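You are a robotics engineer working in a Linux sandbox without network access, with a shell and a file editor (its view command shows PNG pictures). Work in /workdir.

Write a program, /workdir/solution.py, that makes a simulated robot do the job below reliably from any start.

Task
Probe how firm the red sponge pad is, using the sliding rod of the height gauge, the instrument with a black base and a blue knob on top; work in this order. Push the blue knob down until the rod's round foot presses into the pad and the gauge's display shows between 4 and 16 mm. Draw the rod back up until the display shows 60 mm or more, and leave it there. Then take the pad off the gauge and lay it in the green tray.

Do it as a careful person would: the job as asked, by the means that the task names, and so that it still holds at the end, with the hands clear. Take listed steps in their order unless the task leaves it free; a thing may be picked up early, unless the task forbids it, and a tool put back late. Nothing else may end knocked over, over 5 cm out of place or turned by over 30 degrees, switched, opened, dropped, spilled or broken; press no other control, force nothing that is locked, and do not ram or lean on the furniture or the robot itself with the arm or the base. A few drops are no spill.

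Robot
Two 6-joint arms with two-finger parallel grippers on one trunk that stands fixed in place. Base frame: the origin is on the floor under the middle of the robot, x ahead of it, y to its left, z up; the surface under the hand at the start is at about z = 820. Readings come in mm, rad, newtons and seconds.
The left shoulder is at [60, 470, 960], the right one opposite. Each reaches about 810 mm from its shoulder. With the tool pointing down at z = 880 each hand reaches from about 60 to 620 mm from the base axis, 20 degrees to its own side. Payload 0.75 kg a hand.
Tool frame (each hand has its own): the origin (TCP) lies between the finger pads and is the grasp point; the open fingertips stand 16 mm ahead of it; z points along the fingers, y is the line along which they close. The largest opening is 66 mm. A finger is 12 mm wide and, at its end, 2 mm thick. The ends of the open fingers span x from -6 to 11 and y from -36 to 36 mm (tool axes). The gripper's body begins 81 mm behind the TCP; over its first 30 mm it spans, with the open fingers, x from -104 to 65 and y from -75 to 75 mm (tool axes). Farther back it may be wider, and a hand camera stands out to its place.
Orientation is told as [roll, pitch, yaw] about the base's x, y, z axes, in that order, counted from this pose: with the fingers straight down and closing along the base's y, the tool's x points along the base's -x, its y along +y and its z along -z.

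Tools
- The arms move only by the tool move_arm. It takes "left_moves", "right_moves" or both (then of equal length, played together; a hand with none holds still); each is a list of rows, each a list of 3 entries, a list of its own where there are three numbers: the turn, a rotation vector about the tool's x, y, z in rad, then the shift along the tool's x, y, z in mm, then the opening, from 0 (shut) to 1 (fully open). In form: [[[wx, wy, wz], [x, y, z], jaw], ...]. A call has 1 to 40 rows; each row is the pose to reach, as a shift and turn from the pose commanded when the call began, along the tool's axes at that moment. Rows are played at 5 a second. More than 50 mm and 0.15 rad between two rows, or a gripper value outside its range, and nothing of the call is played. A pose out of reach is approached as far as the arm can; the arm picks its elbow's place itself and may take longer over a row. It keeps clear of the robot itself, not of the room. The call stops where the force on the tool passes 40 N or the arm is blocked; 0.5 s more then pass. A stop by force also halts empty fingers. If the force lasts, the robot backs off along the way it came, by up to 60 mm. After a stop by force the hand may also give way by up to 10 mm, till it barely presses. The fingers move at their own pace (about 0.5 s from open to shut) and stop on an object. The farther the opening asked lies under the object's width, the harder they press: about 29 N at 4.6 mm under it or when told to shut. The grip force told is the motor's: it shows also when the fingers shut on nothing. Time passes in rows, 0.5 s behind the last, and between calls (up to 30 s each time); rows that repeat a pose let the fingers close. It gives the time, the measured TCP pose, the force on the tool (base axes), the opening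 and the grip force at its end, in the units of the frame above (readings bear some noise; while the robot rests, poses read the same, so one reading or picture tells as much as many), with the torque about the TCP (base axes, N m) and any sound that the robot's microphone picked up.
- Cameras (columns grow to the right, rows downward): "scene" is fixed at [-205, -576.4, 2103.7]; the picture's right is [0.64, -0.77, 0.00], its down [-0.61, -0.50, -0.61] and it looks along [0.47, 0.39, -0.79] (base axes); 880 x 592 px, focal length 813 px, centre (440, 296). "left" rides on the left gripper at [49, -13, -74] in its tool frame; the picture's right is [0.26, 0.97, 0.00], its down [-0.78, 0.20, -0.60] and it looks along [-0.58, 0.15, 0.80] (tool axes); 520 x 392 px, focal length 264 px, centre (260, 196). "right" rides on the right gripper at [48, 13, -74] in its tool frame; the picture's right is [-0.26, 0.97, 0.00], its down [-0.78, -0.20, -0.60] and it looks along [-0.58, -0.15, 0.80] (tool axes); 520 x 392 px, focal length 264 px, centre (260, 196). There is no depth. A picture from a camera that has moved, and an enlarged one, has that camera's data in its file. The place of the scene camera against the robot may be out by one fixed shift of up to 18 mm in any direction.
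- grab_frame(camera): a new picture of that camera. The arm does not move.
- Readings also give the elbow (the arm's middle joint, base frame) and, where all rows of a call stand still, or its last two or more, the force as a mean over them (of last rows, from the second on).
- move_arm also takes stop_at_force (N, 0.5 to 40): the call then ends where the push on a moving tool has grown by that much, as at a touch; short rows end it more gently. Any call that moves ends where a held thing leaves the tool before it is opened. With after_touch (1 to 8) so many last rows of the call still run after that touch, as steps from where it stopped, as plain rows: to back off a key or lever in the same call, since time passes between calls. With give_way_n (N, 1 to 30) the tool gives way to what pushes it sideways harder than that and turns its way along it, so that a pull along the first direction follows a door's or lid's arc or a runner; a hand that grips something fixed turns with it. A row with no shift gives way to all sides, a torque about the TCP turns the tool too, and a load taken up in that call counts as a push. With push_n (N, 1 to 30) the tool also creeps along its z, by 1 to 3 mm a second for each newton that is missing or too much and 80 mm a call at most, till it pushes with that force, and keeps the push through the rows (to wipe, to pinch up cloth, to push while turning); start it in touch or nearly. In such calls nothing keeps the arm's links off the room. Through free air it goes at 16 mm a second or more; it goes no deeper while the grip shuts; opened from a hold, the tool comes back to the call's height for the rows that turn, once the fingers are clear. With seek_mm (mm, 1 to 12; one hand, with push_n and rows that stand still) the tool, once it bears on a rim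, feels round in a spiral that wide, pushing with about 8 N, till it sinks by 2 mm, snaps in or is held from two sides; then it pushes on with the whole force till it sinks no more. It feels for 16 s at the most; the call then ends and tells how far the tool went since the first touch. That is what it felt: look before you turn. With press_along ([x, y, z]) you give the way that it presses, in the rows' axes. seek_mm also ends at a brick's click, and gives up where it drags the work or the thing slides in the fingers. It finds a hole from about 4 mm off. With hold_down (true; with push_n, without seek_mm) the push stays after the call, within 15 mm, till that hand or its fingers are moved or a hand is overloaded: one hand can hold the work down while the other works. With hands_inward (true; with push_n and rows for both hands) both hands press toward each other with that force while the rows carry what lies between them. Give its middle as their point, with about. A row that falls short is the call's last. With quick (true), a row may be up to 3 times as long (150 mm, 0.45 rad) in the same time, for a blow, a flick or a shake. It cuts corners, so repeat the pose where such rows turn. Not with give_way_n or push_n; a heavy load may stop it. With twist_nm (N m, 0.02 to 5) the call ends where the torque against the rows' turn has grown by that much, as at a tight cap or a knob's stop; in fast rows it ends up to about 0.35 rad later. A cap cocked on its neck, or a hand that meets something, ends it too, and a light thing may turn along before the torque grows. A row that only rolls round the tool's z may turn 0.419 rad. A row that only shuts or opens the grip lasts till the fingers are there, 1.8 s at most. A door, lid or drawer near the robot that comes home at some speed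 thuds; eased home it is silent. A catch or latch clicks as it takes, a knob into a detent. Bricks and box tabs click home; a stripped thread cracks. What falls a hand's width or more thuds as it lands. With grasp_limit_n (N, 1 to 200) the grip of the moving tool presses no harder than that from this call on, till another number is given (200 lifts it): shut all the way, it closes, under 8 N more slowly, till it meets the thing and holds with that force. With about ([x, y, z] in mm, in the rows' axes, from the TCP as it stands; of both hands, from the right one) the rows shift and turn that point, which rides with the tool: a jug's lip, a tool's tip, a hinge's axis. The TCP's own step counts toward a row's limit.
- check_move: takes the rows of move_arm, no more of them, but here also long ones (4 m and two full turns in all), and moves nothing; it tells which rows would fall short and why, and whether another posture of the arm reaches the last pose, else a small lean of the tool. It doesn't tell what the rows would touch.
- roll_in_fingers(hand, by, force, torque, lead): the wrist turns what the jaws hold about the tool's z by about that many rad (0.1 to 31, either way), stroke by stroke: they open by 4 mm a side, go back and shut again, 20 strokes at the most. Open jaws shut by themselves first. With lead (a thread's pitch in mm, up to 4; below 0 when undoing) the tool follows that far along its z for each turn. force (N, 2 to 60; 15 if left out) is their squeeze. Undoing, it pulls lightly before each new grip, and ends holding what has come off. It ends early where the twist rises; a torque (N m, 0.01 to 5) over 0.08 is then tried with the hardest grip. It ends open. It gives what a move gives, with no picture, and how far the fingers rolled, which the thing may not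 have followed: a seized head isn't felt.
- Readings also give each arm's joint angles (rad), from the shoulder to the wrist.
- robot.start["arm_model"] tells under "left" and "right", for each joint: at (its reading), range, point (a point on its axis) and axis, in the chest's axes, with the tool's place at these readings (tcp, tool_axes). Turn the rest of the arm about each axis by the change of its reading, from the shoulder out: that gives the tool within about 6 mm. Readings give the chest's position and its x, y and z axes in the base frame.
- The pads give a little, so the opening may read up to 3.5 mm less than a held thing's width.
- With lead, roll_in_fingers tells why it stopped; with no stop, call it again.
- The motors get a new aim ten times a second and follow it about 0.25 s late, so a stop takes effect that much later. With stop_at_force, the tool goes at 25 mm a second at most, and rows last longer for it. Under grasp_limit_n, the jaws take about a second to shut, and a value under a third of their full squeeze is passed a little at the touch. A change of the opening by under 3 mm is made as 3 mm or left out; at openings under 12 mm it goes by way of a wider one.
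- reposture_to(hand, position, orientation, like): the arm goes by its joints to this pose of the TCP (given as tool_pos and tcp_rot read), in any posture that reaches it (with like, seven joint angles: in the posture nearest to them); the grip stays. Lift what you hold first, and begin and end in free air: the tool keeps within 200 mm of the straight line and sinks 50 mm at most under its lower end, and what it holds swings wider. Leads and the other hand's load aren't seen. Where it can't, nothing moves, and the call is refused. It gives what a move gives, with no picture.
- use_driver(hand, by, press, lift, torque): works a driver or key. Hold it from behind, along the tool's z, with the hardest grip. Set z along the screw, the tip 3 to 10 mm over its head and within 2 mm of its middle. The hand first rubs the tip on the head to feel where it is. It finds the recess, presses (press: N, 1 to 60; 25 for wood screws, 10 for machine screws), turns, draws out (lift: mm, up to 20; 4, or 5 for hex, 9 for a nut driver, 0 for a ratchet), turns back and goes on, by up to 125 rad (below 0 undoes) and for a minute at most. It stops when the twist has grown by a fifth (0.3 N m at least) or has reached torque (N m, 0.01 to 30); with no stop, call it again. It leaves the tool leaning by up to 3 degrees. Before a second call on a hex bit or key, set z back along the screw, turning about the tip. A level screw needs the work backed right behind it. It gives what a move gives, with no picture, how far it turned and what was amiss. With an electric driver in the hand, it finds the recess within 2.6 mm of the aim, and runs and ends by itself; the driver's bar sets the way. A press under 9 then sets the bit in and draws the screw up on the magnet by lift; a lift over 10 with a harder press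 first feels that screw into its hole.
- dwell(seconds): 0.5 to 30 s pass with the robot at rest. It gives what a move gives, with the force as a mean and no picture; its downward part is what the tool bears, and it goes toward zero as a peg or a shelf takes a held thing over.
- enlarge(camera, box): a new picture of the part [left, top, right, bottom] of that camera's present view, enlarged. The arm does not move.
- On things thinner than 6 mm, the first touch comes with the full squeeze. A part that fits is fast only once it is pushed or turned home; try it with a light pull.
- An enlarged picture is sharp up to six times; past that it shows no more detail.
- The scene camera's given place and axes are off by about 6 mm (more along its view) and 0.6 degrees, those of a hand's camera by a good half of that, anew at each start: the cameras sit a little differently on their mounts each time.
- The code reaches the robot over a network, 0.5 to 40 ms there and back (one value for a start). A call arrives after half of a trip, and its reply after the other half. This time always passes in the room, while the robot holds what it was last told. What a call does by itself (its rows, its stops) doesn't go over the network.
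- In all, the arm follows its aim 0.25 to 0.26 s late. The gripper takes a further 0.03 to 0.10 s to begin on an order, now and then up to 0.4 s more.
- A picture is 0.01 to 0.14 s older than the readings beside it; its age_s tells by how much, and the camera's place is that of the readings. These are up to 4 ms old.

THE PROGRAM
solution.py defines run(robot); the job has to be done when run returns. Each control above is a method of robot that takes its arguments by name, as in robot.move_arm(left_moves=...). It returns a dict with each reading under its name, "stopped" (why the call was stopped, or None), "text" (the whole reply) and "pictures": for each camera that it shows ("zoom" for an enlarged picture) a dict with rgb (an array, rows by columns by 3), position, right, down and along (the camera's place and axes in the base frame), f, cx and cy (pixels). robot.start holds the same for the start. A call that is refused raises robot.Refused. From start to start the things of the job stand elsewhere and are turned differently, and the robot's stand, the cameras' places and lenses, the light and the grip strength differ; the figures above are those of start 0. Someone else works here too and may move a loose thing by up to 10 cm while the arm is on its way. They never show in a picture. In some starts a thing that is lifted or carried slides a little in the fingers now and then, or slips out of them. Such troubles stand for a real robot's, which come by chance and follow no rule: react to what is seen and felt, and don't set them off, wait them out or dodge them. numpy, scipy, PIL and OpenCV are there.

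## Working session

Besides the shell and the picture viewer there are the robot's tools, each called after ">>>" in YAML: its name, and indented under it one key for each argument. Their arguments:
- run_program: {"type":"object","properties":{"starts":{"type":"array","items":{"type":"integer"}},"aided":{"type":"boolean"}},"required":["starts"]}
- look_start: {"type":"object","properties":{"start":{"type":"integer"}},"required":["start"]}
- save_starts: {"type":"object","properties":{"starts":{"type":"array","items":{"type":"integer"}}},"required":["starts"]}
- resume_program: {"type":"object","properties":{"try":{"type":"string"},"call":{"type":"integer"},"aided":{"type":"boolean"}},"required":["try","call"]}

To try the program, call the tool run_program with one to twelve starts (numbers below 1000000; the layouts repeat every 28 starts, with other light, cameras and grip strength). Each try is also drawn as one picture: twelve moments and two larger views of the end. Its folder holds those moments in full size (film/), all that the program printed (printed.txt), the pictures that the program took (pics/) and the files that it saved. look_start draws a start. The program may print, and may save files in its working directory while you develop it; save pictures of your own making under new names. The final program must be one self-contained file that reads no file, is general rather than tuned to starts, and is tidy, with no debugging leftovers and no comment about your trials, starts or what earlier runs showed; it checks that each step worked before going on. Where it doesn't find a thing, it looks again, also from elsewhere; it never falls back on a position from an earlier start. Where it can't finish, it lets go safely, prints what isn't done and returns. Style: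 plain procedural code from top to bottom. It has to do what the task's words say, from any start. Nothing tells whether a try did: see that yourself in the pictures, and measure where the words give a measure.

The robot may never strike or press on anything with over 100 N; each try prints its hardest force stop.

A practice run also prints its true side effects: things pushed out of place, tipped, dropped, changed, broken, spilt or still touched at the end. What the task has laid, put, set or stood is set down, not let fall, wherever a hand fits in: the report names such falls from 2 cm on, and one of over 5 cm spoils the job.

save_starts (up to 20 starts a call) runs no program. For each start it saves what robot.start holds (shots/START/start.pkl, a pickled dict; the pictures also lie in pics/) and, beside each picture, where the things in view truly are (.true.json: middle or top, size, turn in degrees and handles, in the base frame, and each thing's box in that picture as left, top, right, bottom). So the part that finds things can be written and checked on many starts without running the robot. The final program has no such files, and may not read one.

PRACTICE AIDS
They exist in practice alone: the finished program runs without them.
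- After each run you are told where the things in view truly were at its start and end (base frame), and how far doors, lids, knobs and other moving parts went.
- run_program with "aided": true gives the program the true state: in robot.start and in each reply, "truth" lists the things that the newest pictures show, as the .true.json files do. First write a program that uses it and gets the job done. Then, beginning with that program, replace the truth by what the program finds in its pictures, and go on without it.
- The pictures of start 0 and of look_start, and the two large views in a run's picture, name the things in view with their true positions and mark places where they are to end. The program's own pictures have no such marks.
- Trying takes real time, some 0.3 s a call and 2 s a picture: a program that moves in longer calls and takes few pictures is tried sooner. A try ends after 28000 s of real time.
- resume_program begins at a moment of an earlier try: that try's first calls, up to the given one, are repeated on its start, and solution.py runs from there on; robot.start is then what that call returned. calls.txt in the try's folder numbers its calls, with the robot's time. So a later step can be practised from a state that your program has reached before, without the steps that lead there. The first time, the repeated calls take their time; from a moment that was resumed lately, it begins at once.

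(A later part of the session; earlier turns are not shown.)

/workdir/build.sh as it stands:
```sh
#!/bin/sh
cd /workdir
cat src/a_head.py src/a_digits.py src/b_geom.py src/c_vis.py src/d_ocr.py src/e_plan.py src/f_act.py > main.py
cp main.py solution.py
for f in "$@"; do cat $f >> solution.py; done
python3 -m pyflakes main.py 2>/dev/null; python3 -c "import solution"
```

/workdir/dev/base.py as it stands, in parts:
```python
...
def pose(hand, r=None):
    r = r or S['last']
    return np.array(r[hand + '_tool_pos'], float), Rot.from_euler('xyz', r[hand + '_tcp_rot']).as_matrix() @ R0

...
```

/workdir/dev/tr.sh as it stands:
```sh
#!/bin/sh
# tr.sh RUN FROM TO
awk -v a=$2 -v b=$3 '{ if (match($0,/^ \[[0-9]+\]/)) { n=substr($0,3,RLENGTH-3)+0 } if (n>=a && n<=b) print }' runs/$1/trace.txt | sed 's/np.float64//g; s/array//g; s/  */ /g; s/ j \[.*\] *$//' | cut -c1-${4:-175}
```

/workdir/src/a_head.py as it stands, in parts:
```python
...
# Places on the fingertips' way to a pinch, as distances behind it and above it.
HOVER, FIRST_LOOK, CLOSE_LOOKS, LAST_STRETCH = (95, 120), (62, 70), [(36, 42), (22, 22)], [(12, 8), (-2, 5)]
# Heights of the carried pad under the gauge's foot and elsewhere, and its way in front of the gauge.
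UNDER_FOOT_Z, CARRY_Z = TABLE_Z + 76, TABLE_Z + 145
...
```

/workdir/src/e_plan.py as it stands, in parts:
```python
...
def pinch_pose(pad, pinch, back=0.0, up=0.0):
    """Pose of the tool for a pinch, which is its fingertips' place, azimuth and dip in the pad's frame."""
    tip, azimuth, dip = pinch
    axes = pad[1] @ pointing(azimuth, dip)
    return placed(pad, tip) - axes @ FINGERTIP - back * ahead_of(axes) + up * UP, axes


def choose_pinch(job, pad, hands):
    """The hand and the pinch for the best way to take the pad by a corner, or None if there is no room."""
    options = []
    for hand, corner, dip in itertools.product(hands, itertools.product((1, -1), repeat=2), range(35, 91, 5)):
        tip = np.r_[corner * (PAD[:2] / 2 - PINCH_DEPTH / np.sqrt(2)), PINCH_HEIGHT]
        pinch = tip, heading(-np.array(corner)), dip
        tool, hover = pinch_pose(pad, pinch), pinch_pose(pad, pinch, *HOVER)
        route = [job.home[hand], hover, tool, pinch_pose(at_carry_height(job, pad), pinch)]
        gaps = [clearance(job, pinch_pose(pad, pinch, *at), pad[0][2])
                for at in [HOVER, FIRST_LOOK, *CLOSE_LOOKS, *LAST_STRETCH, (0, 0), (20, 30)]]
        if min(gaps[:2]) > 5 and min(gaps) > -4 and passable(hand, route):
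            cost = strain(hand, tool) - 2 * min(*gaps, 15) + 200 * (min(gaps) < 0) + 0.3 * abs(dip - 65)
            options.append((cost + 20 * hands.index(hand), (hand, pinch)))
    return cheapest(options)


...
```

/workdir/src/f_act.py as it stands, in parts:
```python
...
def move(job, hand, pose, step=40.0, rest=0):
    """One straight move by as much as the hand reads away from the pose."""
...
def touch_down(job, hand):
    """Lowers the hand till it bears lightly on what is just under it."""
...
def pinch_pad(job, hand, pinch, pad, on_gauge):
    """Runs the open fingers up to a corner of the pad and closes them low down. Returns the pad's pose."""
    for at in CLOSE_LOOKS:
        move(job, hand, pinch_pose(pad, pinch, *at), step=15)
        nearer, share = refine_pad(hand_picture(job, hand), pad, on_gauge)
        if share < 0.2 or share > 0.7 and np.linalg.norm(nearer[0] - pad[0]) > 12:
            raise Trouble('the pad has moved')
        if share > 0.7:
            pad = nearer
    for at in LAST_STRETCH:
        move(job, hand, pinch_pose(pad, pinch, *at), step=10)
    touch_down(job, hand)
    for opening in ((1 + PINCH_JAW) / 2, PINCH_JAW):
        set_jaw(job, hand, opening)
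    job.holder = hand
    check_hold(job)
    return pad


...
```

>>> run_program:
  starts: [1,3,21,23,29,31,49,51]
  aided: true

```text
start 1: the program ran to its end; ended at 212 s after 201 calls; force stops 0; side effects: none; picture: runs/047_start1/film.png
truly, at the start (base frame, mm): gauge plunger middle [533.0, -210.0, 1026.0], slid to 1.3 (shut 0.0, open 70.0); scouring pad middle [513.0, -210.0, 868.0]; green tray top [357.0, 209.0, 823.0], turned -8.0 degrees; green tray middle [357.0, 209.0, 840.0], turned -8.0 degrees
truly, at the end (base frame, mm): gauge plunger middle [533.0, -210.0, 1026.0], slid to 1.5 (shut 0.0, open 70.0); scouring pad middle [299.0, -96.0, 828.0]; green tray top [357.0, 209.0, 823.0], turned -8.0 degrees; height gauge middle [560.0, -210.0, 960.0], turned -90.0 degrees; stud middle [638.0, -80.0, 831.0], turned 175.0 degrees; green tray middle [357.0, 209.0, 840.0], turned -8.0 degrees; upper bench drawer middle [425.0, -484.0, 639.0], slid to 0.0 (shut 0.0, open 360.0); round table index button middle [581.0, 41.0, 865.0], slid to -0.0 (shut 0.0, open 4.0); stud middle [649.0, -89.0, 841.0], turned 88.0 degrees; stud middle [653.0, -80.0, 831.0], turned -5.0 degrees; stud middle [661.0, -75.0, 840.0], turned -87.0 degrees; steel cup middle [660.0, -80.0, 845.0], turned -90.0 degrees; stud middle [691.0, -228.0, 827.0], turned -25.0 degrees; stud middle [667.0, -80.0, 831.0], turned 175.0 degrees
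truly, parts that move: gauge plunger slides from 0 (shut) to 70 (open) mm: 1.3 at the start, 1.3 to 1.5 on the way, 1.5 at the end; round table index button slides from 0 (shut) to 4 (open) mm: -0 at the start, -0 to -0 on the way, -0 at the end; round table power switch turns from 0 (shut) to 90 (open) degrees: 0 at the start, 0 to 0 on the way, 0 at the end; upper bench drawer slides from 0 (shut) to 360 (open) mm: 0 at the start, 0 to 0 on the way, 0 at the end
lost

start 3: the program ran to its end; ended at 109 s after 103 calls; force stops 0; side effects: none; picture: runs/047_start3/film.png
truly, at the start (base frame, mm): gauge plunger middle [583.0, -210.0, 1026.0], slid to 1.3 (shut 0.0, open 70.0); scouring pad middle [563.0, -210.0, 868.0]; green tray top [424.0, 207.0, 823.0], turned 45.0 degrees; green tray middle [424.0, 207.0, 840.0], turned 45.0 degrees
truly, at the end (base frame, mm): gauge plunger middle [583.0, -210.0, 1026.0], slid to 1.5 (shut 0.0, open 70.0); scouring pad middle [402.0, -76.0, 854.0]; green tray top [424.0, 207.0, 823.0], turned 45.0 degrees; height gauge middle [610.0, -210.0, 960.0], turned -90.0 degrees; round table index button middle [631.0, 41.0, 865.0], slid to -0.0 (shut 0.0, open 4.0); stud middle [699.0, -89.0, 841.0], turned 88.0 degrees; stud middle [703.0, -80.0, 831.0], turned -5.0 degrees; stud middle [711.0, -75.0, 840.0], turned -87.0 degrees; steel cup middle [710.0, -80.0, 845.0], turned -90.0 degrees; stud middle [717.0, -80.0, 831.0], turned 175.0 degrees; stud middle [732.0, -80.0, 831.0], turned -5.0 degrees; round table power switch middle [631.0, 102.0, 872.0], turned to 0.0 degrees (shut 0.0, open 90.0); stud middle [755.0, -166.0, 827.0], turned 120.0 degrees; green tray middle [424.0, 207.0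, 840.0], turned 45.0 degrees; stud middle [768.0, -279.0, 827.0], turned 65.0 degrees; stud middle [790.0, -218.0, 827.0], turned -170.0 degrees
truly, parts that move: gauge plunger slides from 0 (shut) to 70 (open) mm: 1.3 at the start, 1.3 to 1.5 on the way, 1.5 at the end; round table index button slides from 0 (shut) to 4 (open) mm: -0 at the start, -0 to -0 on the way, -0 at the end; round table power switch turns from 0 (shut) to 90 (open) degrees: 0 at the start, 0 to 0 on the way, 0 at the end; scale power button slides from 0 (shut) to 4 (open) mm: -0 at the start, -0 to -0 on the way, -0 at the end
lost2

start 21: the program ran to its end; ended at 98 s after 94 calls; force stops 0; side effects: none; picture: runs/047_start21/film.png
truly, at the start (base frame, mm): gauge plunger middle [583.0, -210.0, 1026.0], slid to 1.3 (shut 0.0, open 70.0); scouring pad middle [563.0, -210.0, 868.0]; green tray top [418.0, 220.0, 823.0], turned 34.0 degrees; green tray middle [418.0, 220.0, 840.0], turned 34.0 degrees
truly, at the end (base frame, mm): gauge plunger middle [583.0, -210.0, 1026.0], slid to 1.5 (shut 0.0, open 70.0); scouring pad middle [330.0, -80.0, 828.0]; green tray top [418.0, 220.0, 823.0], turned 34.0 degrees; height gauge middle [610.0, -210.0, 960.0], turned -90.0 degrees; round table index button middle [631.0, 41.0, 865.0], slid to -0.0 (shut 0.0, open 4.0); stud middle [699.0, -89.0, 841.0], turned 88.0 degrees; stud middle [711.0, -75.0, 840.0], turned -87.0 degrees; steel cup middle [710.0, -80.0, 845.0], turned -90.0 degrees; round table power switch middle [631.0, 102.0, 872.0], turned to 0.0 degrees (shut 0.0, open 90.0); stud middle [717.0, -80.0, 831.0], turned 175.0 degrees; stud middle [732.0, -80.0, 831.0], turned -5.0 degrees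; green tray middle [418.0, 220.0, 840.0], turned 34.0 degrees; stud middle [741.0, -228.0, 827.0], turned -25.0 degrees; stud middle [790.0, -218.0, 827.0], turned -170.0 degrees; stud middle [768.0, -279.0, 827.0], turned 65.0 degrees; hole gauge middle [740.0, -360.0, 835.0], turned -90.0 degrees
truly, parts that move: gauge plunger slides from 0 (shut) to 70 (open) mm: 1.3 at the start, 1.3 to 1.5 on the way, 1.5 at the end; round table index button slides from 0 (shut) to 4 (open) mm: -0 at the start, -0 to -0 on the way, -0 at the end; upper bench drawer slides from 0 (shut) to 360 (open) mm: 0 at the start, 0 to 0 on the way, 0 at the end; round table power switch turns from 0 (shut) to 90 (open) degrees: 0 at the start, 0 to 0 on the way, 0 at the end; scale power button slides from 0 (shut) to 4 (open) mm: -0 at the start, -0 to -0 on the way, -0 at the end
lost2

start 23: the program ran to its end; ended at 237 s after 225 calls; force stops 1, the hardest at 40 N; side effects: scourer is still touched; picture: runs/047_start23/film.png
truly, at the start (base frame, mm): gauge plunger middle [533.0, -210.0, 1026.0], slid to 1.3 (shut 0.0, open 70.0); scouring pad middle [513.0, -210.0, 868.0]; green tray top [378.0, 205.0, 823.0], turned 39.0 degrees; green tray middle [378.0, 205.0, 840.0], turned 39.0 degrees
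truly, at the end (base frame, mm): gauge plunger middle [533.0, -210.0, 1026.0], slid to 1.5 (shut 0.0, open 70.0); scouring pad middle [369.0, -78.0, 828.0]; green tray top [378.0, 205.0, 823.0], turned 39.0 degrees; height gauge middle [560.0, -210.0, 960.0], turned -90.0 degrees; stud middle [638.0, -80.0, 831.0], turned 175.0 degrees; round table index button middle [581.0, 41.0, 865.0], slid to -0.0 (shut 0.0, open 4.0); stud middle [649.0, -89.0, 841.0], turned 88.0 degrees; stud middle [653.0, -80.0, 831.0], turned -5.0 degrees; stud middle [661.0, -75.0, 840.0], turned -87.0 degrees; steel cup middle [660.0, -80.0, 845.0], turned -90.0 degrees; stud middle [667.0, -80.0, 831.0], turned 175.0 degrees; round table power switch middle [581.0, 102.0, 872.0], turned to 0.0 degrees (shut 0.0, open 90.0); stud middle [682.0, -80.0, 831.0], turned -5.0 degrees; green tray middle [378.0, 205.0, 840.0], turned 39.0 degrees; stud middle [705.0, -166.0, 827.0], turned 120.0 degrees; stud middle [740.0, -218.0, 827.0], turned -170.0 degrees
truly, parts that move: gauge plunger slides from 0 (shut) to 70 (open) mm: 1.3 at the start, 1.3 to 1.5 on the way, 1.5 at the end; round table index button slides from 0 (shut) to 4 (open) mm: -0 at the start, -0 to -0 on the way, -0 at the end; round table power switch turns from 0 (shut) to 90 (open) degrees: 0 at the start, 0 to 0 on the way, 0 at the end; upper bench drawer slides from 0 (shut) to 360 (open) mm: 0 at the start, 0 to 0 on the way, 0 at the end
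the right arm stopped in row 1 (right hand): the force on the tool passed its limit at 40 N (the readings are from after the stop); the commanded pose is now the measured one

start 29: the program ran to its end; ended at 371 s after 350 calls; force stops 0; side effects: none; picture: runs/047_start29/film.png
truly, at the start (base frame, mm): gauge plunger middle [533.0, -210.0, 1026.0], slid to 1.3 (shut 0.0, open 70.0); scouring pad middle [513.0, -210.0, 868.0]; green tray top [357.0, 209.0, 823.0], turned -8.0 degrees; green tray middle [357.0, 209.0, 840.0], turned -8.0 degrees
truly, at the end (base frame, mm): gauge plunger middle [533.0, -210.0, 1026.0], slid to 1.5 (shut 0.0, open 70.0); scouring pad middle [369.0, -47.0, 828.0]; green tray top [357.0, 209.0, 823.0], turned -8.0 degrees; height gauge middle [560.0, -210.0, 960.0], turned -90.0 degrees; round table index button middle [581.0, 41.0, 865.0], slid to -0.0 (shut 0.0, open 4.0); stud middle [638.0, -80.0, 831.0], turned 175.0 degrees; stud middle [649.0, -89.0, 841.0], turned 88.0 degrees; stud middle [661.0, -75.0, 840.0], turned -87.0 degrees; steel cup middle [660.0, -80.0, 845.0], turned -90.0 degrees; stud middle [667.0, -80.0, 831.0], turned 175.0 degrees; round table power switch middle [581.0, 102.0, 872.0], turned to 0.0 degrees (shut 0.0, open 90.0); stud middle [682.0, -80.0, 831.0], turned -5.0 degrees; stud middle [691.0, -228.0, 827.0], turned -25.0 degrees; stud middle [705.0, -166.0, 827.0], turned 120.0 degrees; green tray middle [357.0, 209.0, 840.0], turned -8.0 degrees; stud middle [740.0, -218.0, 827.0], turned -170.0 degrees
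truly, parts that move: gauge plunger slides from 0 (shut) to 70 (open) mm: 1.3 at the start, 1.3 to 1.5 on the way, 1.5 at the end; round table index button slides from 0 (shut) to 4 (open) mm: -0 at the start, -0 to -0 on the way, -0 at the end; round table power switch turns from 0 (shut) to 90 (open) degrees: 0 at the start, 0 to 0 on the way, 0 at the end; scale power button slides from 0 (shut) to 4 (open) mm: -0 at the start, -0 to -0 on the way, -0 at the end

start 31: the program ran to its end; ended at 378 s after 361 calls; force stops 0; side effects: none; picture: runs/047_start31/film.png
truly, at the start (base frame, mm): gauge plunger middle [583.0, -210.0, 1026.0], slid to 1.3 (shut 0.0, open 70.0); scouring pad middle [563.0, -210.0, 868.0]; green tray top [424.0, 207.0, 823.0], turned 45.0 degrees; green tray middle [424.0, 207.0, 840.0], turned 45.0 degrees
truly, at the end (base frame, mm): gauge plunger middle [583.0, -210.0, 1026.0], slid to 1.5 (shut 0.0, open 70.0); scouring pad middle [438.0, -47.0, 828.0]; green tray top [424.0, 207.0, 823.0], turned 45.0 degrees; height gauge middle [610.0, -210.0, 960.0], turned -90.0 degrees; round table index button middle [631.0, 41.0, 865.0], slid to -0.0 (shut 0.0, open 4.0); stud middle [688.0, -80.0, 831.0], turned 175.0 degrees; stud middle [699.0, -89.0, 841.0], turned 88.0 degrees; stud middle [703.0, -80.0, 831.0], turned -5.0 degrees; stud middle [711.0, -75.0, 840.0], turned -87.0 degrees; steel cup middle [710.0, -80.0, 845.0], turned -90.0 degrees; stud middle [717.0, -80.0, 831.0], turned 175.0 degrees; round table power switch middle [631.0, 102.0, 872.0], turned to 0.0 degrees (shut 0.0, open 90.0); stud middle [732.0, -80.0, 831.0], turned -5.0 degrees; stud middle [741.0, -228.0, 827.0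], turned -25.0 degrees; stud middle [755.0, -166.0, 827.0], turned 120.0 degrees; green tray middle [424.0, 207.0, 840.0], turned 45.0 degrees
truly, parts that move: gauge plunger slides from 0 (shut) to 70 (open) mm: 1.3 at the start, 1.3 to 1.5 on the way, 1.5 at the end; round table index button slides from 0 (shut) to 4 (open) mm: -0 at the start, -0 to -0 on the way, -0 at the end; round table power switch turns from 0 (shut) to 90 (open) degrees: 0 at the start, 0 to 0 on the way, 0 at the end

start 49: the program ran to its end; ended at 378 s after 360 calls; force stops 0; side effects: none; picture: runs/047_start49/film.png
truly, at the start (base frame, mm): gauge plunger middle [583.0, -210.0, 1026.0], slid to 1.3 (shut 0.0, open 70.0); scouring pad middle [563.0, -210.0, 868.0]; green tray top [418.0, 220.0, 823.0], turned 34.0 degrees; green tray middle [418.0, 220.0, 840.0], turned 34.0 degrees
truly, at the end (base frame, mm): gauge plunger middle [583.0, -210.0, 1026.0], slid to 1.5 (shut 0.0, open 70.0); scouring pad middle [432.0, -31.0, 828.0]; green tray top [418.0, 220.0, 823.0], turned 34.0 degrees; height gauge middle [610.0, -210.0, 960.0], turned -90.0 degrees; round table index button middle [631.0, 41.0, 865.0], slid to -0.0 (shut 0.0, open 4.0); stud middle [688.0, -80.0, 831.0], turned 175.0 degrees; stud middle [699.0, -89.0, 841.0], turned 88.0 degrees; stud middle [703.0, -80.0, 831.0], turned -5.0 degrees; stud middle [711.0, -75.0, 840.0], turned -87.0 degrees; steel cup middle [710.0, -80.0, 845.0], turned -90.0 degrees; round table power switch middle [631.0, 102.0, 872.0], turned to 0.0 degrees (shut 0.0, open 90.0); stud middle [717.0, -80.0, 831.0], turned 175.0 degrees; stud middle [732.0, -80.0, 831.0], turned -5.0 degrees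; green tray middle [418.0, 220.0, 840.0], turned 34.0 degrees; stud middle [755.0, -166.0, 827.0], turned 120.0 degrees; stud middle [790.0, -218.0, 827.0], turned -170.0 degrees
truly, parts that move: gauge plunger slides from 0 (shut) to 70 (open) mm: 1.3 at the start, 1.3 to 1.5 on the way, 1.5 at the end; round table index button slides from 0 (shut) to 4 (open) mm: -0 at the start, -0 to -0 on the way, -0 at the end; round table power switch turns from 0 (shut) to 90 (open) degrees: 0 at the start, 0 to 0 on the way, 0 at the end; scale power button slides from 0 (shut) to 4 (open) mm: -0 at the start, -0 to -0 on the way, -0 at the end

start 51: the program ran to its end; ended at 364 s after 354 calls; force stops 1, the hardest at 40 N; side effects: scourer was dropped, not set down; scouring pad was let fall 5 cm into its place; picture: runs/047_start51/film.png
truly, at the start (base frame, mm): gauge plunger middle [533.0, -210.0, 1026.0], slid to 1.3 (shut 0.0, open 70.0); scouring pad middle [513.0, -210.0, 868.0]; green tray top [378.0, 205.0, 823.0], turned 39.0 degrees; green tray middle [378.0, 205.0, 840.0], turned 39.0 degrees
truly, at the end (base frame, mm): gauge plunger middle [533.0, -210.0, 1026.0], slid to 1.5 (shut 0.0, open 70.0); scouring pad middle [370.0, -51.0, 828.0]; green tray top [378.0, 205.0, 823.0], turned 39.0 degrees; height gauge middle [560.0, -210.0, 960.0], turned -90.0 degrees; round table index button middle [581.0, 41.0, 865.0], slid to -0.0 (shut 0.0, open 4.0); stud middle [638.0, -80.0, 831.0], turned 175.0 degrees; stud middle [649.0, -89.0, 841.0], turned 88.0 degrees; stud middle [661.0, -75.0, 840.0], turned -87.0 degrees; round table power switch middle [581.0, 102.0, 872.0], turned to 0.0 degrees (shut 0.0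, open 90.0); steel cup middle [660.0, -80.0, 845.0], turned -90.0 degrees; stud middle [667.0, -80.0, 831.0], turned 175.0 degrees; green tray middle [378.0, 205.0, 840.0], turned 39.0 degrees; stud middle [682.0, -80.0, 831.0], turned -5.0 degrees; stud middle [705.0, -166.0, 827.0], turned 120.0 degrees; stud middle [740.0, -218.0, 827.0], turned -170.0 degrees; hole gauge middle [690.0, -360.0, 835.0], turned -90.0 degrees
truly, parts that move: gauge plunger slides from 0 (shut) to 70 (open) mm: 1.3 at the start, 1.3 to 1.5 on the way, 1.5 at the end; round table index button slides from 0 (shut) to 4 (open) mm: -0 at the start, -0 to -0 on the way, -0 at the end; round table power switch turns from 0 (shut) to 90 (open) degrees: 0 at the start, 0 to 0 on the way, 0 at the end; scale tare button slides from 0 (shut) to 4 (open) mm: -0 at the start, -0 to -0 on the way, -0 at the end; scale power button slides from 0 (shut) to 4 (open) mm: -0 at the start, -0 to -0 on the way, -0 at the end
the right arm stopped in row 1 (right hand): the force on the tool passed its limit at 40 N (the readings are from after the stop); the commanded pose is now the measured one
```

```bash
cd /workdir; cat runs/047_*/res.txt | sed 's/\[.*//' | python -c "
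import sys,collections
D=collections.defaultdict(list)
for l in sys.stdin:
    v=[float(x) for x in l.split()]; D[v[0],v[1]].append(v)
for k in sorted(D): print(k,'deep %.1f'%(sum(v[2] for v in D[k])/len(D[k])),' | '.join('%.1f F%.1f s%d'%(v[4],v[5],v[6]) for v in sorted(D[k],key=lambda v:v[4])))"
```

```text
(45.0, -1.0) deep 5.5 -4.8 F0.1 s0 | -0.7 F1.9 s35 | 0.7 F2.0 s35 | 0.8 F1.8 s35 | 1.3 F2.2 s30
(45.0, 2.0) deep 7.0 1.7 F1.4 s35 | 2.5 F2.0 s35 | 2.5 F1.8 s40 | 2.7 F1.9 s40 | 3.9 F1.7 s40
(45.0, 4.5) deep 6.8 4.4 F1.7 s40 | 5.2 F1.7 s45 | 5.3 F2.1 s45 | 6.1 F1.4 s45
(55.0, -1.0) deep 0.2 -0.4 F1.6 s40 | -0.4 F2.2 s40 | -0.2 F2.1 s50 | 0.1 F1.8 s50 | 25.2 F0.1 s0
(55.0, 2.0) deep 7.1 2.2 F1.6 s50 | 2.7 F1.9 s50 | 2.8 F1.7 s55 | 2.9 F1.8 s50 | 3.4 F0.1 s0 | 3.4 F0.1 s80
(55.0, 4.5) deep 7.5 4.1 F0.1 s80 | 5.1 F0.1 s0 | 6.1 F0.0 s0 | 6.1 F1.1 s60 | 6.2 F1.5 s60 | 6.3 F0.5 s80 | 6.9 F0.9 s65
(65.0, -1.0) deep 6.7 -1.8 F2.3 s55 | -1.8 F2.1 s55 | -0.8 F2.0 s55 | -0.5 F2.0 s55 | 0.5 F2.1 s55
(65.0, 2.0) deep 8.1 2.0 F1.5 s55 | 2.8 F1.7 s65 | 3.2 F1.6 s65 | 3.3 F1.8 s65
(65.0, 4.5) deep 7.6 4.2 F1.5 s70 | 4.7 F0.1 s0 | 5.1 F0.1 s0 | 5.2 F1.0 s70 | 6.4 F1.2 s75 | 6.4 F0.0 s0 | 6.6 F0.5 s80
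(80.0, -1.0) deep 6.7 -4.6 F0.0 s75 | -2.9 F2.0 s60 | -2.6 F2.1 s55 | -2.0 F1.8 s70 | -1.8 F2.3 s70 | -1.5 F1.9 s70 | -0.8 F1.9 s70
(80.0, 2.0) deep 7.4 1.5 F0.0 s80 | 1.9 F1.5 s80 | 2.0 F0.1 s0 | 2.2 F1.7 s80 | 2.2 F1.6 s80 | 2.7 F1.1 s80
(80.0, 4.5) deep 7.1 4.4 F1.8 s80 | 5.0 F1.3 s80 | 5.1 F0.1 s80 | 5.6 F1.8 s75
```

```bash
cd /workdir; python - <<'E'
import sys; sys.path.insert(0,'dev'); from edit import *
sub('src/a_head.py',"""HOVER, FIRST_LOOK, CLOSE_LOOKS, LAST_STRETCH = (95, 120), (62, 70), [(36, 42), (22, 22)], [(12, 8), (-2, 5)]
""","""HOVER, FIRST_LOOK, CLOSE_LOOKS = (95, 120), (62, 70), [(36, 42), (22, 22)]
FLAT_STRETCH, STEEP_STRETCH, FLAT_DIP = [(12, 6), (-5, 2)], [(12, 8), (-2, 5)], 45
""")
sub('src/e_plan.py',"*LAST_STRETCH","*STEEP_STRETCH")
sub('src/f_act.py',"""    \"\"\"Runs the open fingers up to a corner of the pad and closes them low down. Returns the pad's pose.\"\"\"
""","""    \"\"\"Runs the open fingers up to a corner of the pad and closes them. Returns the pad's pose.

    A steep hand pinches with its fingertips on the ground. A flat one stays just off it,
    so that the pad bends into a stiff trough and does not swing down.
    \"\"\"
""")
sub('src/f_act.py',"""    for at in LAST_STRETCH:
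        move(job, hand, pinch_pose(pad, pinch, *at), step=10)
    touch_down(job, hand)
""","""    is_steep = pinch[2] > FLAT_DIP
    for at in STEEP_STRETCH if is_steep else FLAT_STRETCH:
        move(job, hand, pinch_pose(pad, pinch, *at), step=10)
    if is_steep:
        touch_down(job, hand)
""")
E
./build.sh src/z_debug.py; cp -r src src_bak_048
cat > dev/sum.sh <<'E'
#!/bin/sh
for d in runs/$1_*; do echo "$d $(tr '\n' '|' < $d/printed.txt | sed 's/Rod pressed down: the display shows/down/; s/The rod is up: the display shows/up/g; s/The pad lies in the tray/tray/')"; done
E
chmod +x dev/sum.sh
```

```text
(no output)
```

>>> run_program:
  starts: [414408,425609,436810,448011,459212,470413,481614,492815,504016,515217,526418,537619]

```text
start 414408: the program ran to its end; ended at 76 s after 73 calls; force stops 0; side effects: none; picture: runs/048_start414408/film.png
truly, at the start (base frame, mm): gauge plunger middle [583.0, -210.0, 1026.0], slid to 1.3 (shut 0.0, open 70.0); scouring pad middle [563.0, -210.0, 868.0]; green tray top [399.0, 48.0, 823.0], turned 139.0 degrees
truly, at the end (base frame, mm): gauge plunger middle [583.0, -210.0, 1022.0], slid to 5.5 (shut 0.0, open 70.0); scouring pad middle [374.0, 65.0, 832.0]; green tray top [400.0, 49.0, 823.0], turned 139.0 degrees
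truly, parts that move: gauge plunger slides from 0 (shut) to 70 (open) mm: 1.3 at the start, 1.3 to 56.7 on the way, 5.5 at the end; round table index button slides from 0 (shut) to 4 (open) mm: -0 at the start, -0 to -0 on the way, -0 at the end; round table power switch turns from 0 (shut) to 90 (open) degrees: 0 at the start, 0 to 0 on the way, 0 at the end
Rod pressed down: the display shows 13.3 mm.
The rod is up: the display shows 64.6 mm.
The pad lies in the tray.
The rod is up: the display shows 64.5 mm.
Done.

start 425609: the program ran to its end; ended at 79 s after 74 calls; force stops 0; side effects: none; picture: runs/048_start425609/film.png
truly, at the start (base frame, mm): gauge plunger middle [533.0, -210.0, 1026.0], slid to 1.3 (shut 0.0, open 70.0); scouring pad middle [513.0, -210.0, 868.0]; green tray top [386.0, 190.0, 823.0], turned 22.0 degrees; green tray middle [386.0, 190.0, 840.0], turned 22.0 degrees
truly, at the end (base frame, mm): gauge plunger middle [533.0, -207.0, 1025.0], slid to 2.5 (shut 0.0, open 70.0); scouring pad middle [335.0, 188.0, 832.0]; green tray top [386.0, 191.0, 823.0], turned 22.0 degrees; green tray middle [386.0, 191.0, 840.0], turned 22.0 degrees; steel flange middle [637.0, 325.0, 891.0], turned -90.0 degrees
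truly, parts that move: gauge plunger slides from 0 (shut) to 70 (open) mm: 1.3 at the start, 1.3 to 57.1 on the way, 2.5 at the end; round table index button slides from 0 (shut) to 4 (open) mm: -0 at the start, -0 to -0 on the way, -0 at the end; round table power switch turns from 0 (shut) to 90 (open) degrees: 0 at the start, 0 to 0 on the way, 0 at the end
Rod pressed down: the display shows 12.9 mm.
The rod is up: the display shows 67.6 mm.
The pad lies in the tray.
The rod is up: the display shows 67.5 mm.
Done.

start 436810: the program ran to its end; ended at 123 s after 114 calls; force stops 0; side effects: none; picture: runs/048_start436810/film.png
truly, at the start (base frame, mm): gauge plunger middle [533.0, -210.0, 1026.0], slid to 1.3 (shut 0.0, open 70.0); scouring pad middle [513.0, -210.0, 868.0]; green tray top [430.0, 202.0, 823.0], turned -108.0 degrees; green tray middle [430.0, 202.0, 840.0], turned -108.0 degrees
truly, at the end (base frame, mm): gauge plunger middle [533.0, -210.0, 1024.0], slid to 3.2 (shut 0.0, open 70.0); scouring pad middle [424.0, 197.0, 832.0]; green tray top [427.0, 204.0, 823.0], turned -108.0 degrees; green tray middle [427.0, 204.0, 840.0], turned -108.0 degrees; steel flange middle [637.0, 325.0, 891.0], turned -90.0 degrees
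truly, parts that move: gauge plunger slides from 0 (shut) to 70 (open) mm: 1.3 at the start, 1.3 to 57 on the way, 3.2 at the end; round table index button slides from 0 (shut) to 4 (open) mm: -0 at the start, -0 to -0 on the way, -0 at the end; round table power switch turns from 0 (shut) to 90 (open) degrees: 0 at the start, 0 to 0 on the way, 0 at the end; small round table turns from 0 (shut) to 360 (open) degrees: -0 at the start, -0 to -0 on the way, -0 at the end
Rod pressed down: the display shows 13.0 mm.
The rod is up: the display shows 66.8 mm.
The pad lies in the tray.
The rod is up: the display shows 66.8 mm.
Done.

start 448011: the program ran to its end; ended at 81 s after 79 calls; force stops 0; side effects: none; picture: runs/048_start448011/film.png
truly, at the start (base frame, mm): gauge plunger middle [533.0, -210.0, 1026.0], slid to 1.3 (shut 0.0, open 70.0); scouring pad middle [513.0, -210.0, 868.0]; green tray top [379.0, 108.0, 823.0], turned 77.0 degrees
truly, at the end (base frame, mm): gauge plunger middle [533.0, -208.0, 1022.0], slid to 5.5 (shut 0.0, open 70.0); scouring pad middle [386.0, 135.0, 832.0]; green tray top [379.0, 107.0, 823.0], turned 77.0 degrees; steel flange middle [637.0, 325.0, 891.0], turned -90.0 degrees
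truly, parts that move: gauge plunger slides from 0 (shut) to 70 (open) mm: 1.3 at the start, 1.3 to 57 on the way, 5.5 at the end; round table index button slides from 0 (shut) to 4 (open) mm: -0 at the start, -0 to -0 on the way, -0 at the end; round table power switch turns from 0 (shut) to 90 (open) degrees: 0 at the start, 0 to 0 on the way, 0 at the end
Rod pressed down: the display shows 13.0 mm.
The rod is up: the display shows 64.5 mm.
The pad lies in the tray.
The rod is up: the display shows 64.5 mm.
Done.

start 459212: the program ran to its end; ended at 79 s after 79 calls; force stops 0; side effects: none; picture: runs/048_start459212/film.png
truly, at the start (base frame, mm): gauge plunger middle [583.0, -210.0, 1026.0], slid to 1.3 (shut 0.0, open 70.0); scouring pad middle [563.0, -210.0, 868.0]; green tray top [379.0, 144.0, 823.0], turned 84.0 degrees
truly, at the end (base frame, mm): gauge plunger middle [583.0, -209.0, 1023.0], slid to 4.5 (shut 0.0, open 70.0); scouring pad middle [381.0, 190.0, 832.0]; green tray top [379.0, 144.0, 823.0], turned 84.0 degrees
truly, parts that move: gauge plunger slides from 0 (shut) to 70 (open) mm: 1.3 at the start, 1.3 to 56.6 on the way, 4.5 at the end; round table index button slides from 0 (shut) to 4 (open) mm: -0 at the start, -0 to -0 on the way, -0 at the end; round table power switch turns from 0 (shut) to 90 (open) degrees: 0 at the start, 0 to 0 on the way, 0 at the end
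Rod pressed down: the display shows 13.4 mm.
The rod is up: the display shows 65.5 mm.
The pad lies in the tray.
The rod is up: the display shows 65.5 mm.
Done.

start 470413: the program ran to its end; ended at 93 s after 87 calls; force stops 0; side effects: none; picture: runs/048_start470413/film.png
truly, at the start (base frame, mm): gauge plunger middle [533.0, -210.0, 1026.0], slid to 1.3 (shut 0.0, open 70.0); scouring pad middle [513.0, -210.0, 868.0]; green tray top [332.0, 153.0, 823.0], turned -7.0 degrees
truly, at the end (base frame, mm): gauge plunger middle [533.0, -210.0, 1024.0], slid to 3.7 (shut 0.0, open 70.0); scouring pad middle [307.0, 178.0, 832.0]; green tray top [332.0, 153.0, 823.0], turned -7.0 degrees; steel flange middle [637.0, 325.0, 891.0], turned -90.0 degrees
truly, parts that move: gauge plunger slides from 0 (shut) to 70 (open) mm: 1.3 at the start, 1.3 to 57.4 on the way, 3.7 at the end; round table index button slides from 0 (shut) to 4 (open) mm: -0 at the start, -0 to -0 on the way, -0 at the end; round table power switch turns from 0 (shut) to 90 (open) degrees: 0 at the start, 0 to 0 on the way, 0 at the end
Rod pressed down: the display shows 12.6 mm.
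The rod is up: the display shows 66.3 mm.
The pad lies in the tray.
The rod is up: the display shows 66.3 mm.
Done.

start 481614: the program ran to its end; ended at 78 s after 75 calls; force stops 0; side effects: none; picture: runs/048_start481614/film.png
truly, at the start (base frame, mm): gauge plunger middle [533.0, -210.0, 1026.0], slid to 1.3 (shut 0.0, open 70.0); scouring pad middle [513.0, -210.0, 868.0]; green tray top [327.0, 26.0, 823.0], turned 103.0 degrees
truly, at the end (base frame, mm): gauge plunger middle [533.0, -209.0, 1022.0], slid to 5.8 (shut 0.0, open 70.0); scouring pad middle [325.0, 60.0, 832.0]; green tray top [327.0, 26.0, 823.0], turned 103.0 degrees; steel flange middle [637.0, 325.0, 891.0], turned -90.0 degrees
truly, parts that move: gauge plunger slides from 0 (shut) to 70 (open) mm: 1.3 at the start, 1.3 to 57.6 on the way, 5.8 at the end; round table index button slides from 0 (shut) to 4 (open) mm: -0 at the start, -0 to -0 on the way, -0 at the end; round table power switch turns from 0 (shut) to 90 (open) degrees: 0 at the start, 0 to 0 on the way, 0 at the end
Rod pressed down: the display shows 12.4 mm.
The rod is up: the display shows 64.2 mm.
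The pad lies in the tray.
The rod is up: the display shows 64.2 mm.
Done.

start 492815: the program ran to its end; ended at 92 s after 88 calls; force stops 0; side effects: none; picture: runs/048_start492815/film.png
truly, at the start (base frame, mm): gauge plunger middle [533.0, -210.0, 1026.0], slid to 1.3 (shut 0.0, open 70.0); scouring pad middle [513.0, -210.0, 868.0]; green tray top [335.0, 152.0, 823.0], turned -110.0 degrees
truly, at the end (base frame, mm): gauge plunger middle [533.0, -209.0, 1026.0], slid to 1.6 (shut 0.0, open 70.0); scouring pad middle [345.0, 193.0, 832.0]; green tray top [335.0, 152.0, 823.0], turned -110.0 degrees; steel flange middle [637.0, 325.0, 891.0], turned -90.0 degrees
truly, parts that move: gauge plunger slides from 0 (shut) to 70 (open) mm: 1.3 at the start, 0.7 to 57.3 on the way, 1.6 at the end; round table index button slides from 0 (shut) to 4 (open) mm: -0 at the start, -0 to -0 on the way, -0 at the end; round table power switch turns from 0 (shut) to 90 (open) degrees: 0 at the start, 0 to 0 on the way, 0 at the end; small round table turns from 0 (shut) to 360 (open) degrees: -0 at the start, -0 to -0 on the way, -0 at the end
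Rod pressed down: the display shows 12.7 mm.
The rod is up: the display shows 68.4 mm.
The pad lies in the tray.
The rod is up: the display shows 68.4 mm.
Done.

start 504016: the program ran to its end; ended at 81 s after 75 calls; force stops 0; side effects: none; picture: runs/048_start504016/film.png
truly, at the start (base frame, mm): gauge plunger middle [533.0, -210.0, 1026.0], slid to 1.3 (shut 0.0, open 70.0); scouring pad middle [513.0, -210.0, 868.0]; green tray top [352.0, 183.0, 823.0], turned -72.0 degrees; green tray middle [352.0, 183.0, 840.0], turned -72.0 degrees
truly, at the end (base frame, mm): gauge plunger middle [533.0, -208.0, 1023.0], slid to 4.7 (shut 0.0, open 70.0); scouring pad middle [357.0, 217.0, 832.0]; green tray top [352.0, 183.0, 823.0], turned -72.0 degrees; green tray middle [352.0, 183.0, 840.0], turned -72.0 degrees; steel flange middle [637.0, 325.0, 891.0], turned -90.0 degrees
truly, parts that move: gauge plunger slides from 0 (shut) to 70 (open) mm: 1.3 at the start, 1.3 to 57.1 on the way, 4.7 at the end; round table index button slides from 0 (shut) to 4 (open) mm: -0 at the start, -0 to -0 on the way, -0 at the end; round table power switch turns from 0 (shut) to 90 (open) degrees: 0 at the start, 0 to 0 on the way, 0 at the end; small round table turns from 0 (shut) to 360 (open) degrees: -0 at the start, -0 to -0 on the way, -0 at the end
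Rod pressed down: the display shows 12.9 mm.
The rod is up: the display shows 65.3 mm.
The pad lies in the tray.
The rod is up: the display shows 65.3 mm.
Done.

start 515217: the program ran to its end; ended at 87 s after 84 calls; force stops 0; side effects: none; picture: runs/048_start515217/film.png
truly, at the start (base frame, mm): gauge plunger middle [583.0, -260.0, 1026.0], slid to 1.3 (shut 0.0, open 70.0); scouring pad middle [563.0, -260.0, 868.0]; green tray top [430.0, 78.0, 823.0], turned -132.0 degrees
truly, at the end (base frame, mm): gauge plunger middle [583.0, -260.0, 1026.0], slid to 1.5 (shut 0.0, open 70.0); scouring pad middle [448.0, 119.0, 832.0]; green tray top [430.0, 77.0, 823.0], turned -132.0 degrees
truly, parts that move: gauge plunger slides from 0 (shut) to 70 (open) mm: 1.3 at the start, 1.3 to 57.9 on the way, 1.5 at the end; round table index button slides from 0 (shut) to 4 (open) mm: -0 at the start, -0 to -0 on the way, -0 at the end; round table power switch turns from 0 (shut) to 90 (open) degrees: 0 at the start, 0 to 0 on the way, 0 at the end; small round table turns from 0 (shut) to 360 (open) degrees: -0 at the start, -0 to -0 on the way, -0 at the end
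Rod pressed down: the display shows 12.1 mm.
The rod is up: the display shows 68.5 mm.
The pad lies in the tray.
The rod is up: the display shows 68.5 mm.
Done.

start 526418: the program ran to its end; ended at 79 s after 77 calls; force stops 0; side effects: none; picture: runs/048_start526418/film.png
truly, at the start (base frame, mm): gauge plunger middle [583.0, -210.0, 1026.0], slid to 1.3 (shut 0.0, open 70.0); scouring pad middle [563.0, -210.0, 868.0]; green tray top [476.0, 65.0, 823.0], turned -93.0 degrees
truly, at the end (base frame, mm): gauge plunger middle [583.0, -210.0, 1024.0], slid to 3.4 (shut 0.0, open 70.0); scouring pad middle [482.0, 98.0, 832.0]; green tray top [476.0, 65.0, 823.0], turned -93.0 degrees
truly, parts that move: gauge plunger slides from 0 (shut) to 70 (open) mm: 1.3 at the start, 1.3 to 56.6 on the way, 3.4 at the end; round table index button slides from 0 (shut) to 4 (open) mm: -0 at the start, -0 to -0 on the way, -0 at the end; round table power switch turns from 0 (shut) to 90 (open) degrees: 0 at the start, 0 to 0 on the way, 0 at the end; scale power button slides from 0 (shut) to 4 (open) mm: -0 at the start, -0 to -0 on the way, -0 at the end
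Rod pressed down: the display shows 13.4 mm.
The rod is up: the display shows 66.7 mm.
The pad lies in the tray.
The rod is up: the display shows 66.6 mm.
Done.

start 537619: the program ran to its end; ended at 106 s after 102 calls; force stops 0; side effects: none; picture: runs/048_start537619/film.png
truly, at the start (base frame, mm): gauge plunger middle [583.0, -160.0, 1026.0], slid to 1.3 (shut 0.0, open 70.0); scouring pad middle [563.0, -160.0, 868.0]; green tray top [379.0, 150.0, 823.0], turned -115.0 degrees
truly, at the end (base frame, mm): gauge plunger middle [583.0, -159.0, 1023.0], slid to 4.7 (shut 0.0, open 70.0); scouring pad middle [364.0, 120.0, 832.0]; green tray top [377.0, 148.0, 823.0], turned -115.0 degrees
truly, parts that move: gauge plunger slides from 0 (shut) to 70 (open) mm: 1.3 at the start, 1.3 to 57.2 on the way, 4.7 at the end; round table index button slides from 0 (shut) to 4 (open) mm: -0 at the start, -0 to -0 on the way, -0 at the end; round table power switch turns from 0 (shut) to 90 (open) degrees: 0 at the start, 0 to 0 on the way, 0 at the end; upper bench drawer slides from 0 (shut) to 360 (open) mm: 0 at the start, 0 to 0 on the way, 0 at the end
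Rod pressed down: the display shows 12.8 mm.
The rod is up: the display shows 65.3 mm.
Trying to lay the pad in the tray: the pad is not in the fingers.
The pad lies in the tray.
The rod is up: the display shows 65.3 mm.
Done.
```

```bash
cd /workdir && ls && dev/tr.sh 048_start537619 40 70 220
```

```text
build.sh
dev
main.py
pics
runs
shots
solution.py
src
src_bak_017
src_bak_019
src_bak_023
src_bak_025
src_bak_027
src_bak_048
start0
summ.py
 [40] t=36.6 r to [ 526.3 -214. 898. ] err [ 0.4 -0.3 1.1] [-0.1 -0.3 -0.1] F [-11.6, -7.2, 3.9] w 65.9 0.2
 [41] pad [ 558.5 -160.6 865.4] [-1.7 0.5 -0.1] [-2.7 4.8 92.2] 0.85 
 [42] t=37.6 r to [ 531. -205.8 882.2] err [ 0.8 -0.1 -1.1] [ 0.1 -0.1 -0. ] F [-10.9, -6.0, 5.8] w 65.9 0.0
 [43] t=38.5 r to [ 542.5 -193.3 878.2] err [1.5 0.6 1.1] [ 0.2 -0.2 -0.2] F [-10.9, -7.3, 4.0] w 65.9 0.1
 [44] t=40.2 r to [ 544. -192.7 879.3] err [ 0.5 0.4 -0.1] [-0.2 0.1 -0.1] F [-8.1, -4.8, 5.0] w 47.7 1.2
 [45] t=41.9 r to [ 544.5 -192.3 879.2] err [1.5 0.8 1.9] [ 0.1 -0.3 0.1] F [-5.1, -1.6, 4.8] w 31.6 2.3
 [45] hold right offset [-0.1 0.9 0. ] 
 [46] t=42.8 r to [ 524. -211.1 902.2] err [ -0.4 1.8 -16.7] [-1.1 1.3 0.3] F [14.5, 7.6, -6.5] w 31.4 2.0
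 [47] t=43.5 r to [ 524. -211.1 902.2] err [-0.5 -0.7 0.3] [ 0.2 0.3 -0.1] F [13.5, 7.5, -6.8] w 31.4 1.9
 [47] hold right offset [ 0.1 -8.8 -2.6] 
 [48] t=44.9 r to [ 427.5 -201.6 926.2] err [ 2.5 -3.1 1.9] [ 0. -0.3 -0.3] F [12.8, 5.9, -4.9] w 31.2 1.9
 [48] hold right offset [ 0.1 -8.8 -2.6] 
 [49] t=45.8 r to [ 427.5 -201.6 971.2] err [-5.5 -2.3 -4.3] [-0.1 0.5 -0.2] F [1.5, 0.4, -7.3] w 34.2 0.0
 [51] t=48.1 r to [ 421.8 -204. 967.4] err [0.3 0.7 0.9] [ 0.1 -0. -0.1] F [2.1, 1.8, -7.2] w 26.0 0.1
 [53] t=50.6 r to [ 422.2 -203.2 968.8] err [-0.3 0.7 0.6] [-0. -0.2 0.2] F [2.6, 1.9, -5.5] w 20.2 0.0
 [55] t=52.9 r to [ 422. -202.4 969.8] err [ 0. -0.3 0. ] [-0. 0. -0.] F [3.6, 1.1, -6.9] w 13.2 0.1
 [56] hold None offset None 
 !! check_hold the pad is not in the fingers
Trying to lay the pad in the tray: the pad is not in the fingers.
 [57] t=55.4 r to [ 421.9 -202.7 970.2] err [0.1 0.1 0.4] [-0. -0. 0.] F [3.3, 2.5, -5.5] w 65.9 0.0
 [58] t=56.4 r to [ 422. -202.6 998.6] err [-0.5 -0.4 -2.7] [-0.1 0.3 -0.1] F [1.3, 1.7, -7.9] w 65.9 0.1
 [59] t=57.5 r to [ 378.1 -265.8 1060.5] err [2.2 3.2 6.1] [ 1. -1.2 0.3] F [12.0, 4.6, 1.9] w 65.9 0.0
 [60] t=60.0 r to [ 300.6 -470.4 1158.4] err [-5.8 -0.5 3.3] [ 0.5 -0.7 0.3] F [-8.8, 1.0, -11.2] w 65.9 0.0
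 [61] gauge (([ 581.1, -155. , 820. ]), (-0.6))
 [61] find green (([372.1, 160.3, 840. ]), (64.9)) 1.0
 [61] find red (([ 405.6, -214.8, 848. ]), (109.1)) 1.0
 [61] find red (([ 410.5, -217.1, 828. ]), (109.2)) 1.0
 pinch ('right', (([-29. , 13. , -4.5]), (-45.0), 65))
 [62] t=63.0 r to [ 364.9 -346.5 957.4] err [ 4.1 -6.1 4.8] [-0.5 -0.3 -0.7] F [0.6, -0.4, 6.2] w 65.9 0.1
 [63] t=63.9 r to [ 379.3 -316.8 907.4] err [-0.6 1.8 0.2] [0.3 0.1 0.1] F [2.8, 0.0, 6.5] w 65.9 0.1
 [64] pad [ 412.4 -223.3 825.8] [1.8 2.6 0.4] [ -2.4 3.2 114. ] 0.97 
 [65] t=65.2 r to [ 397.4 -291.8 880.9] err [-4.6 -2.2 -5.4] [-0.1 0.7 -0. ] F [-10.6, -4.8, 1.2] w 65.9 0.0
 [66] pad [ 412.3 -222.6 826.3] [-0.1 0.7 0.5] [ -2.3 3.1 114.3] 0.9 
 [67] t=66.2 r to [ 402.6 -278.1 861.3] err [-1.3 0. 0.1] [-0.1 0.3 0.3] F [-10.6, -4.7, 3.0] w 65.9 0.0
 [68] pad [ 412.9 -222.8 826.4] [ 0.6 -0.2 0. ] [ -2.4 3. 114.2] 0.88 
 [69] t=67.3 r to [ 406.6 -269. 847.3] err [1.9 0.7 0.6] [-0.1 -0.5 -0.2] F [-9.2, -4.7, 4.8] w 65.9 0.1
 [70] t=68.3 r to [ 411.5 -255.9 844.3] err [ 0.9 0.5 -0.1] [0.1 0.1 0.1] F [-9.3, -6.4, 3.7] w 65.9 0.1
 touch None
```

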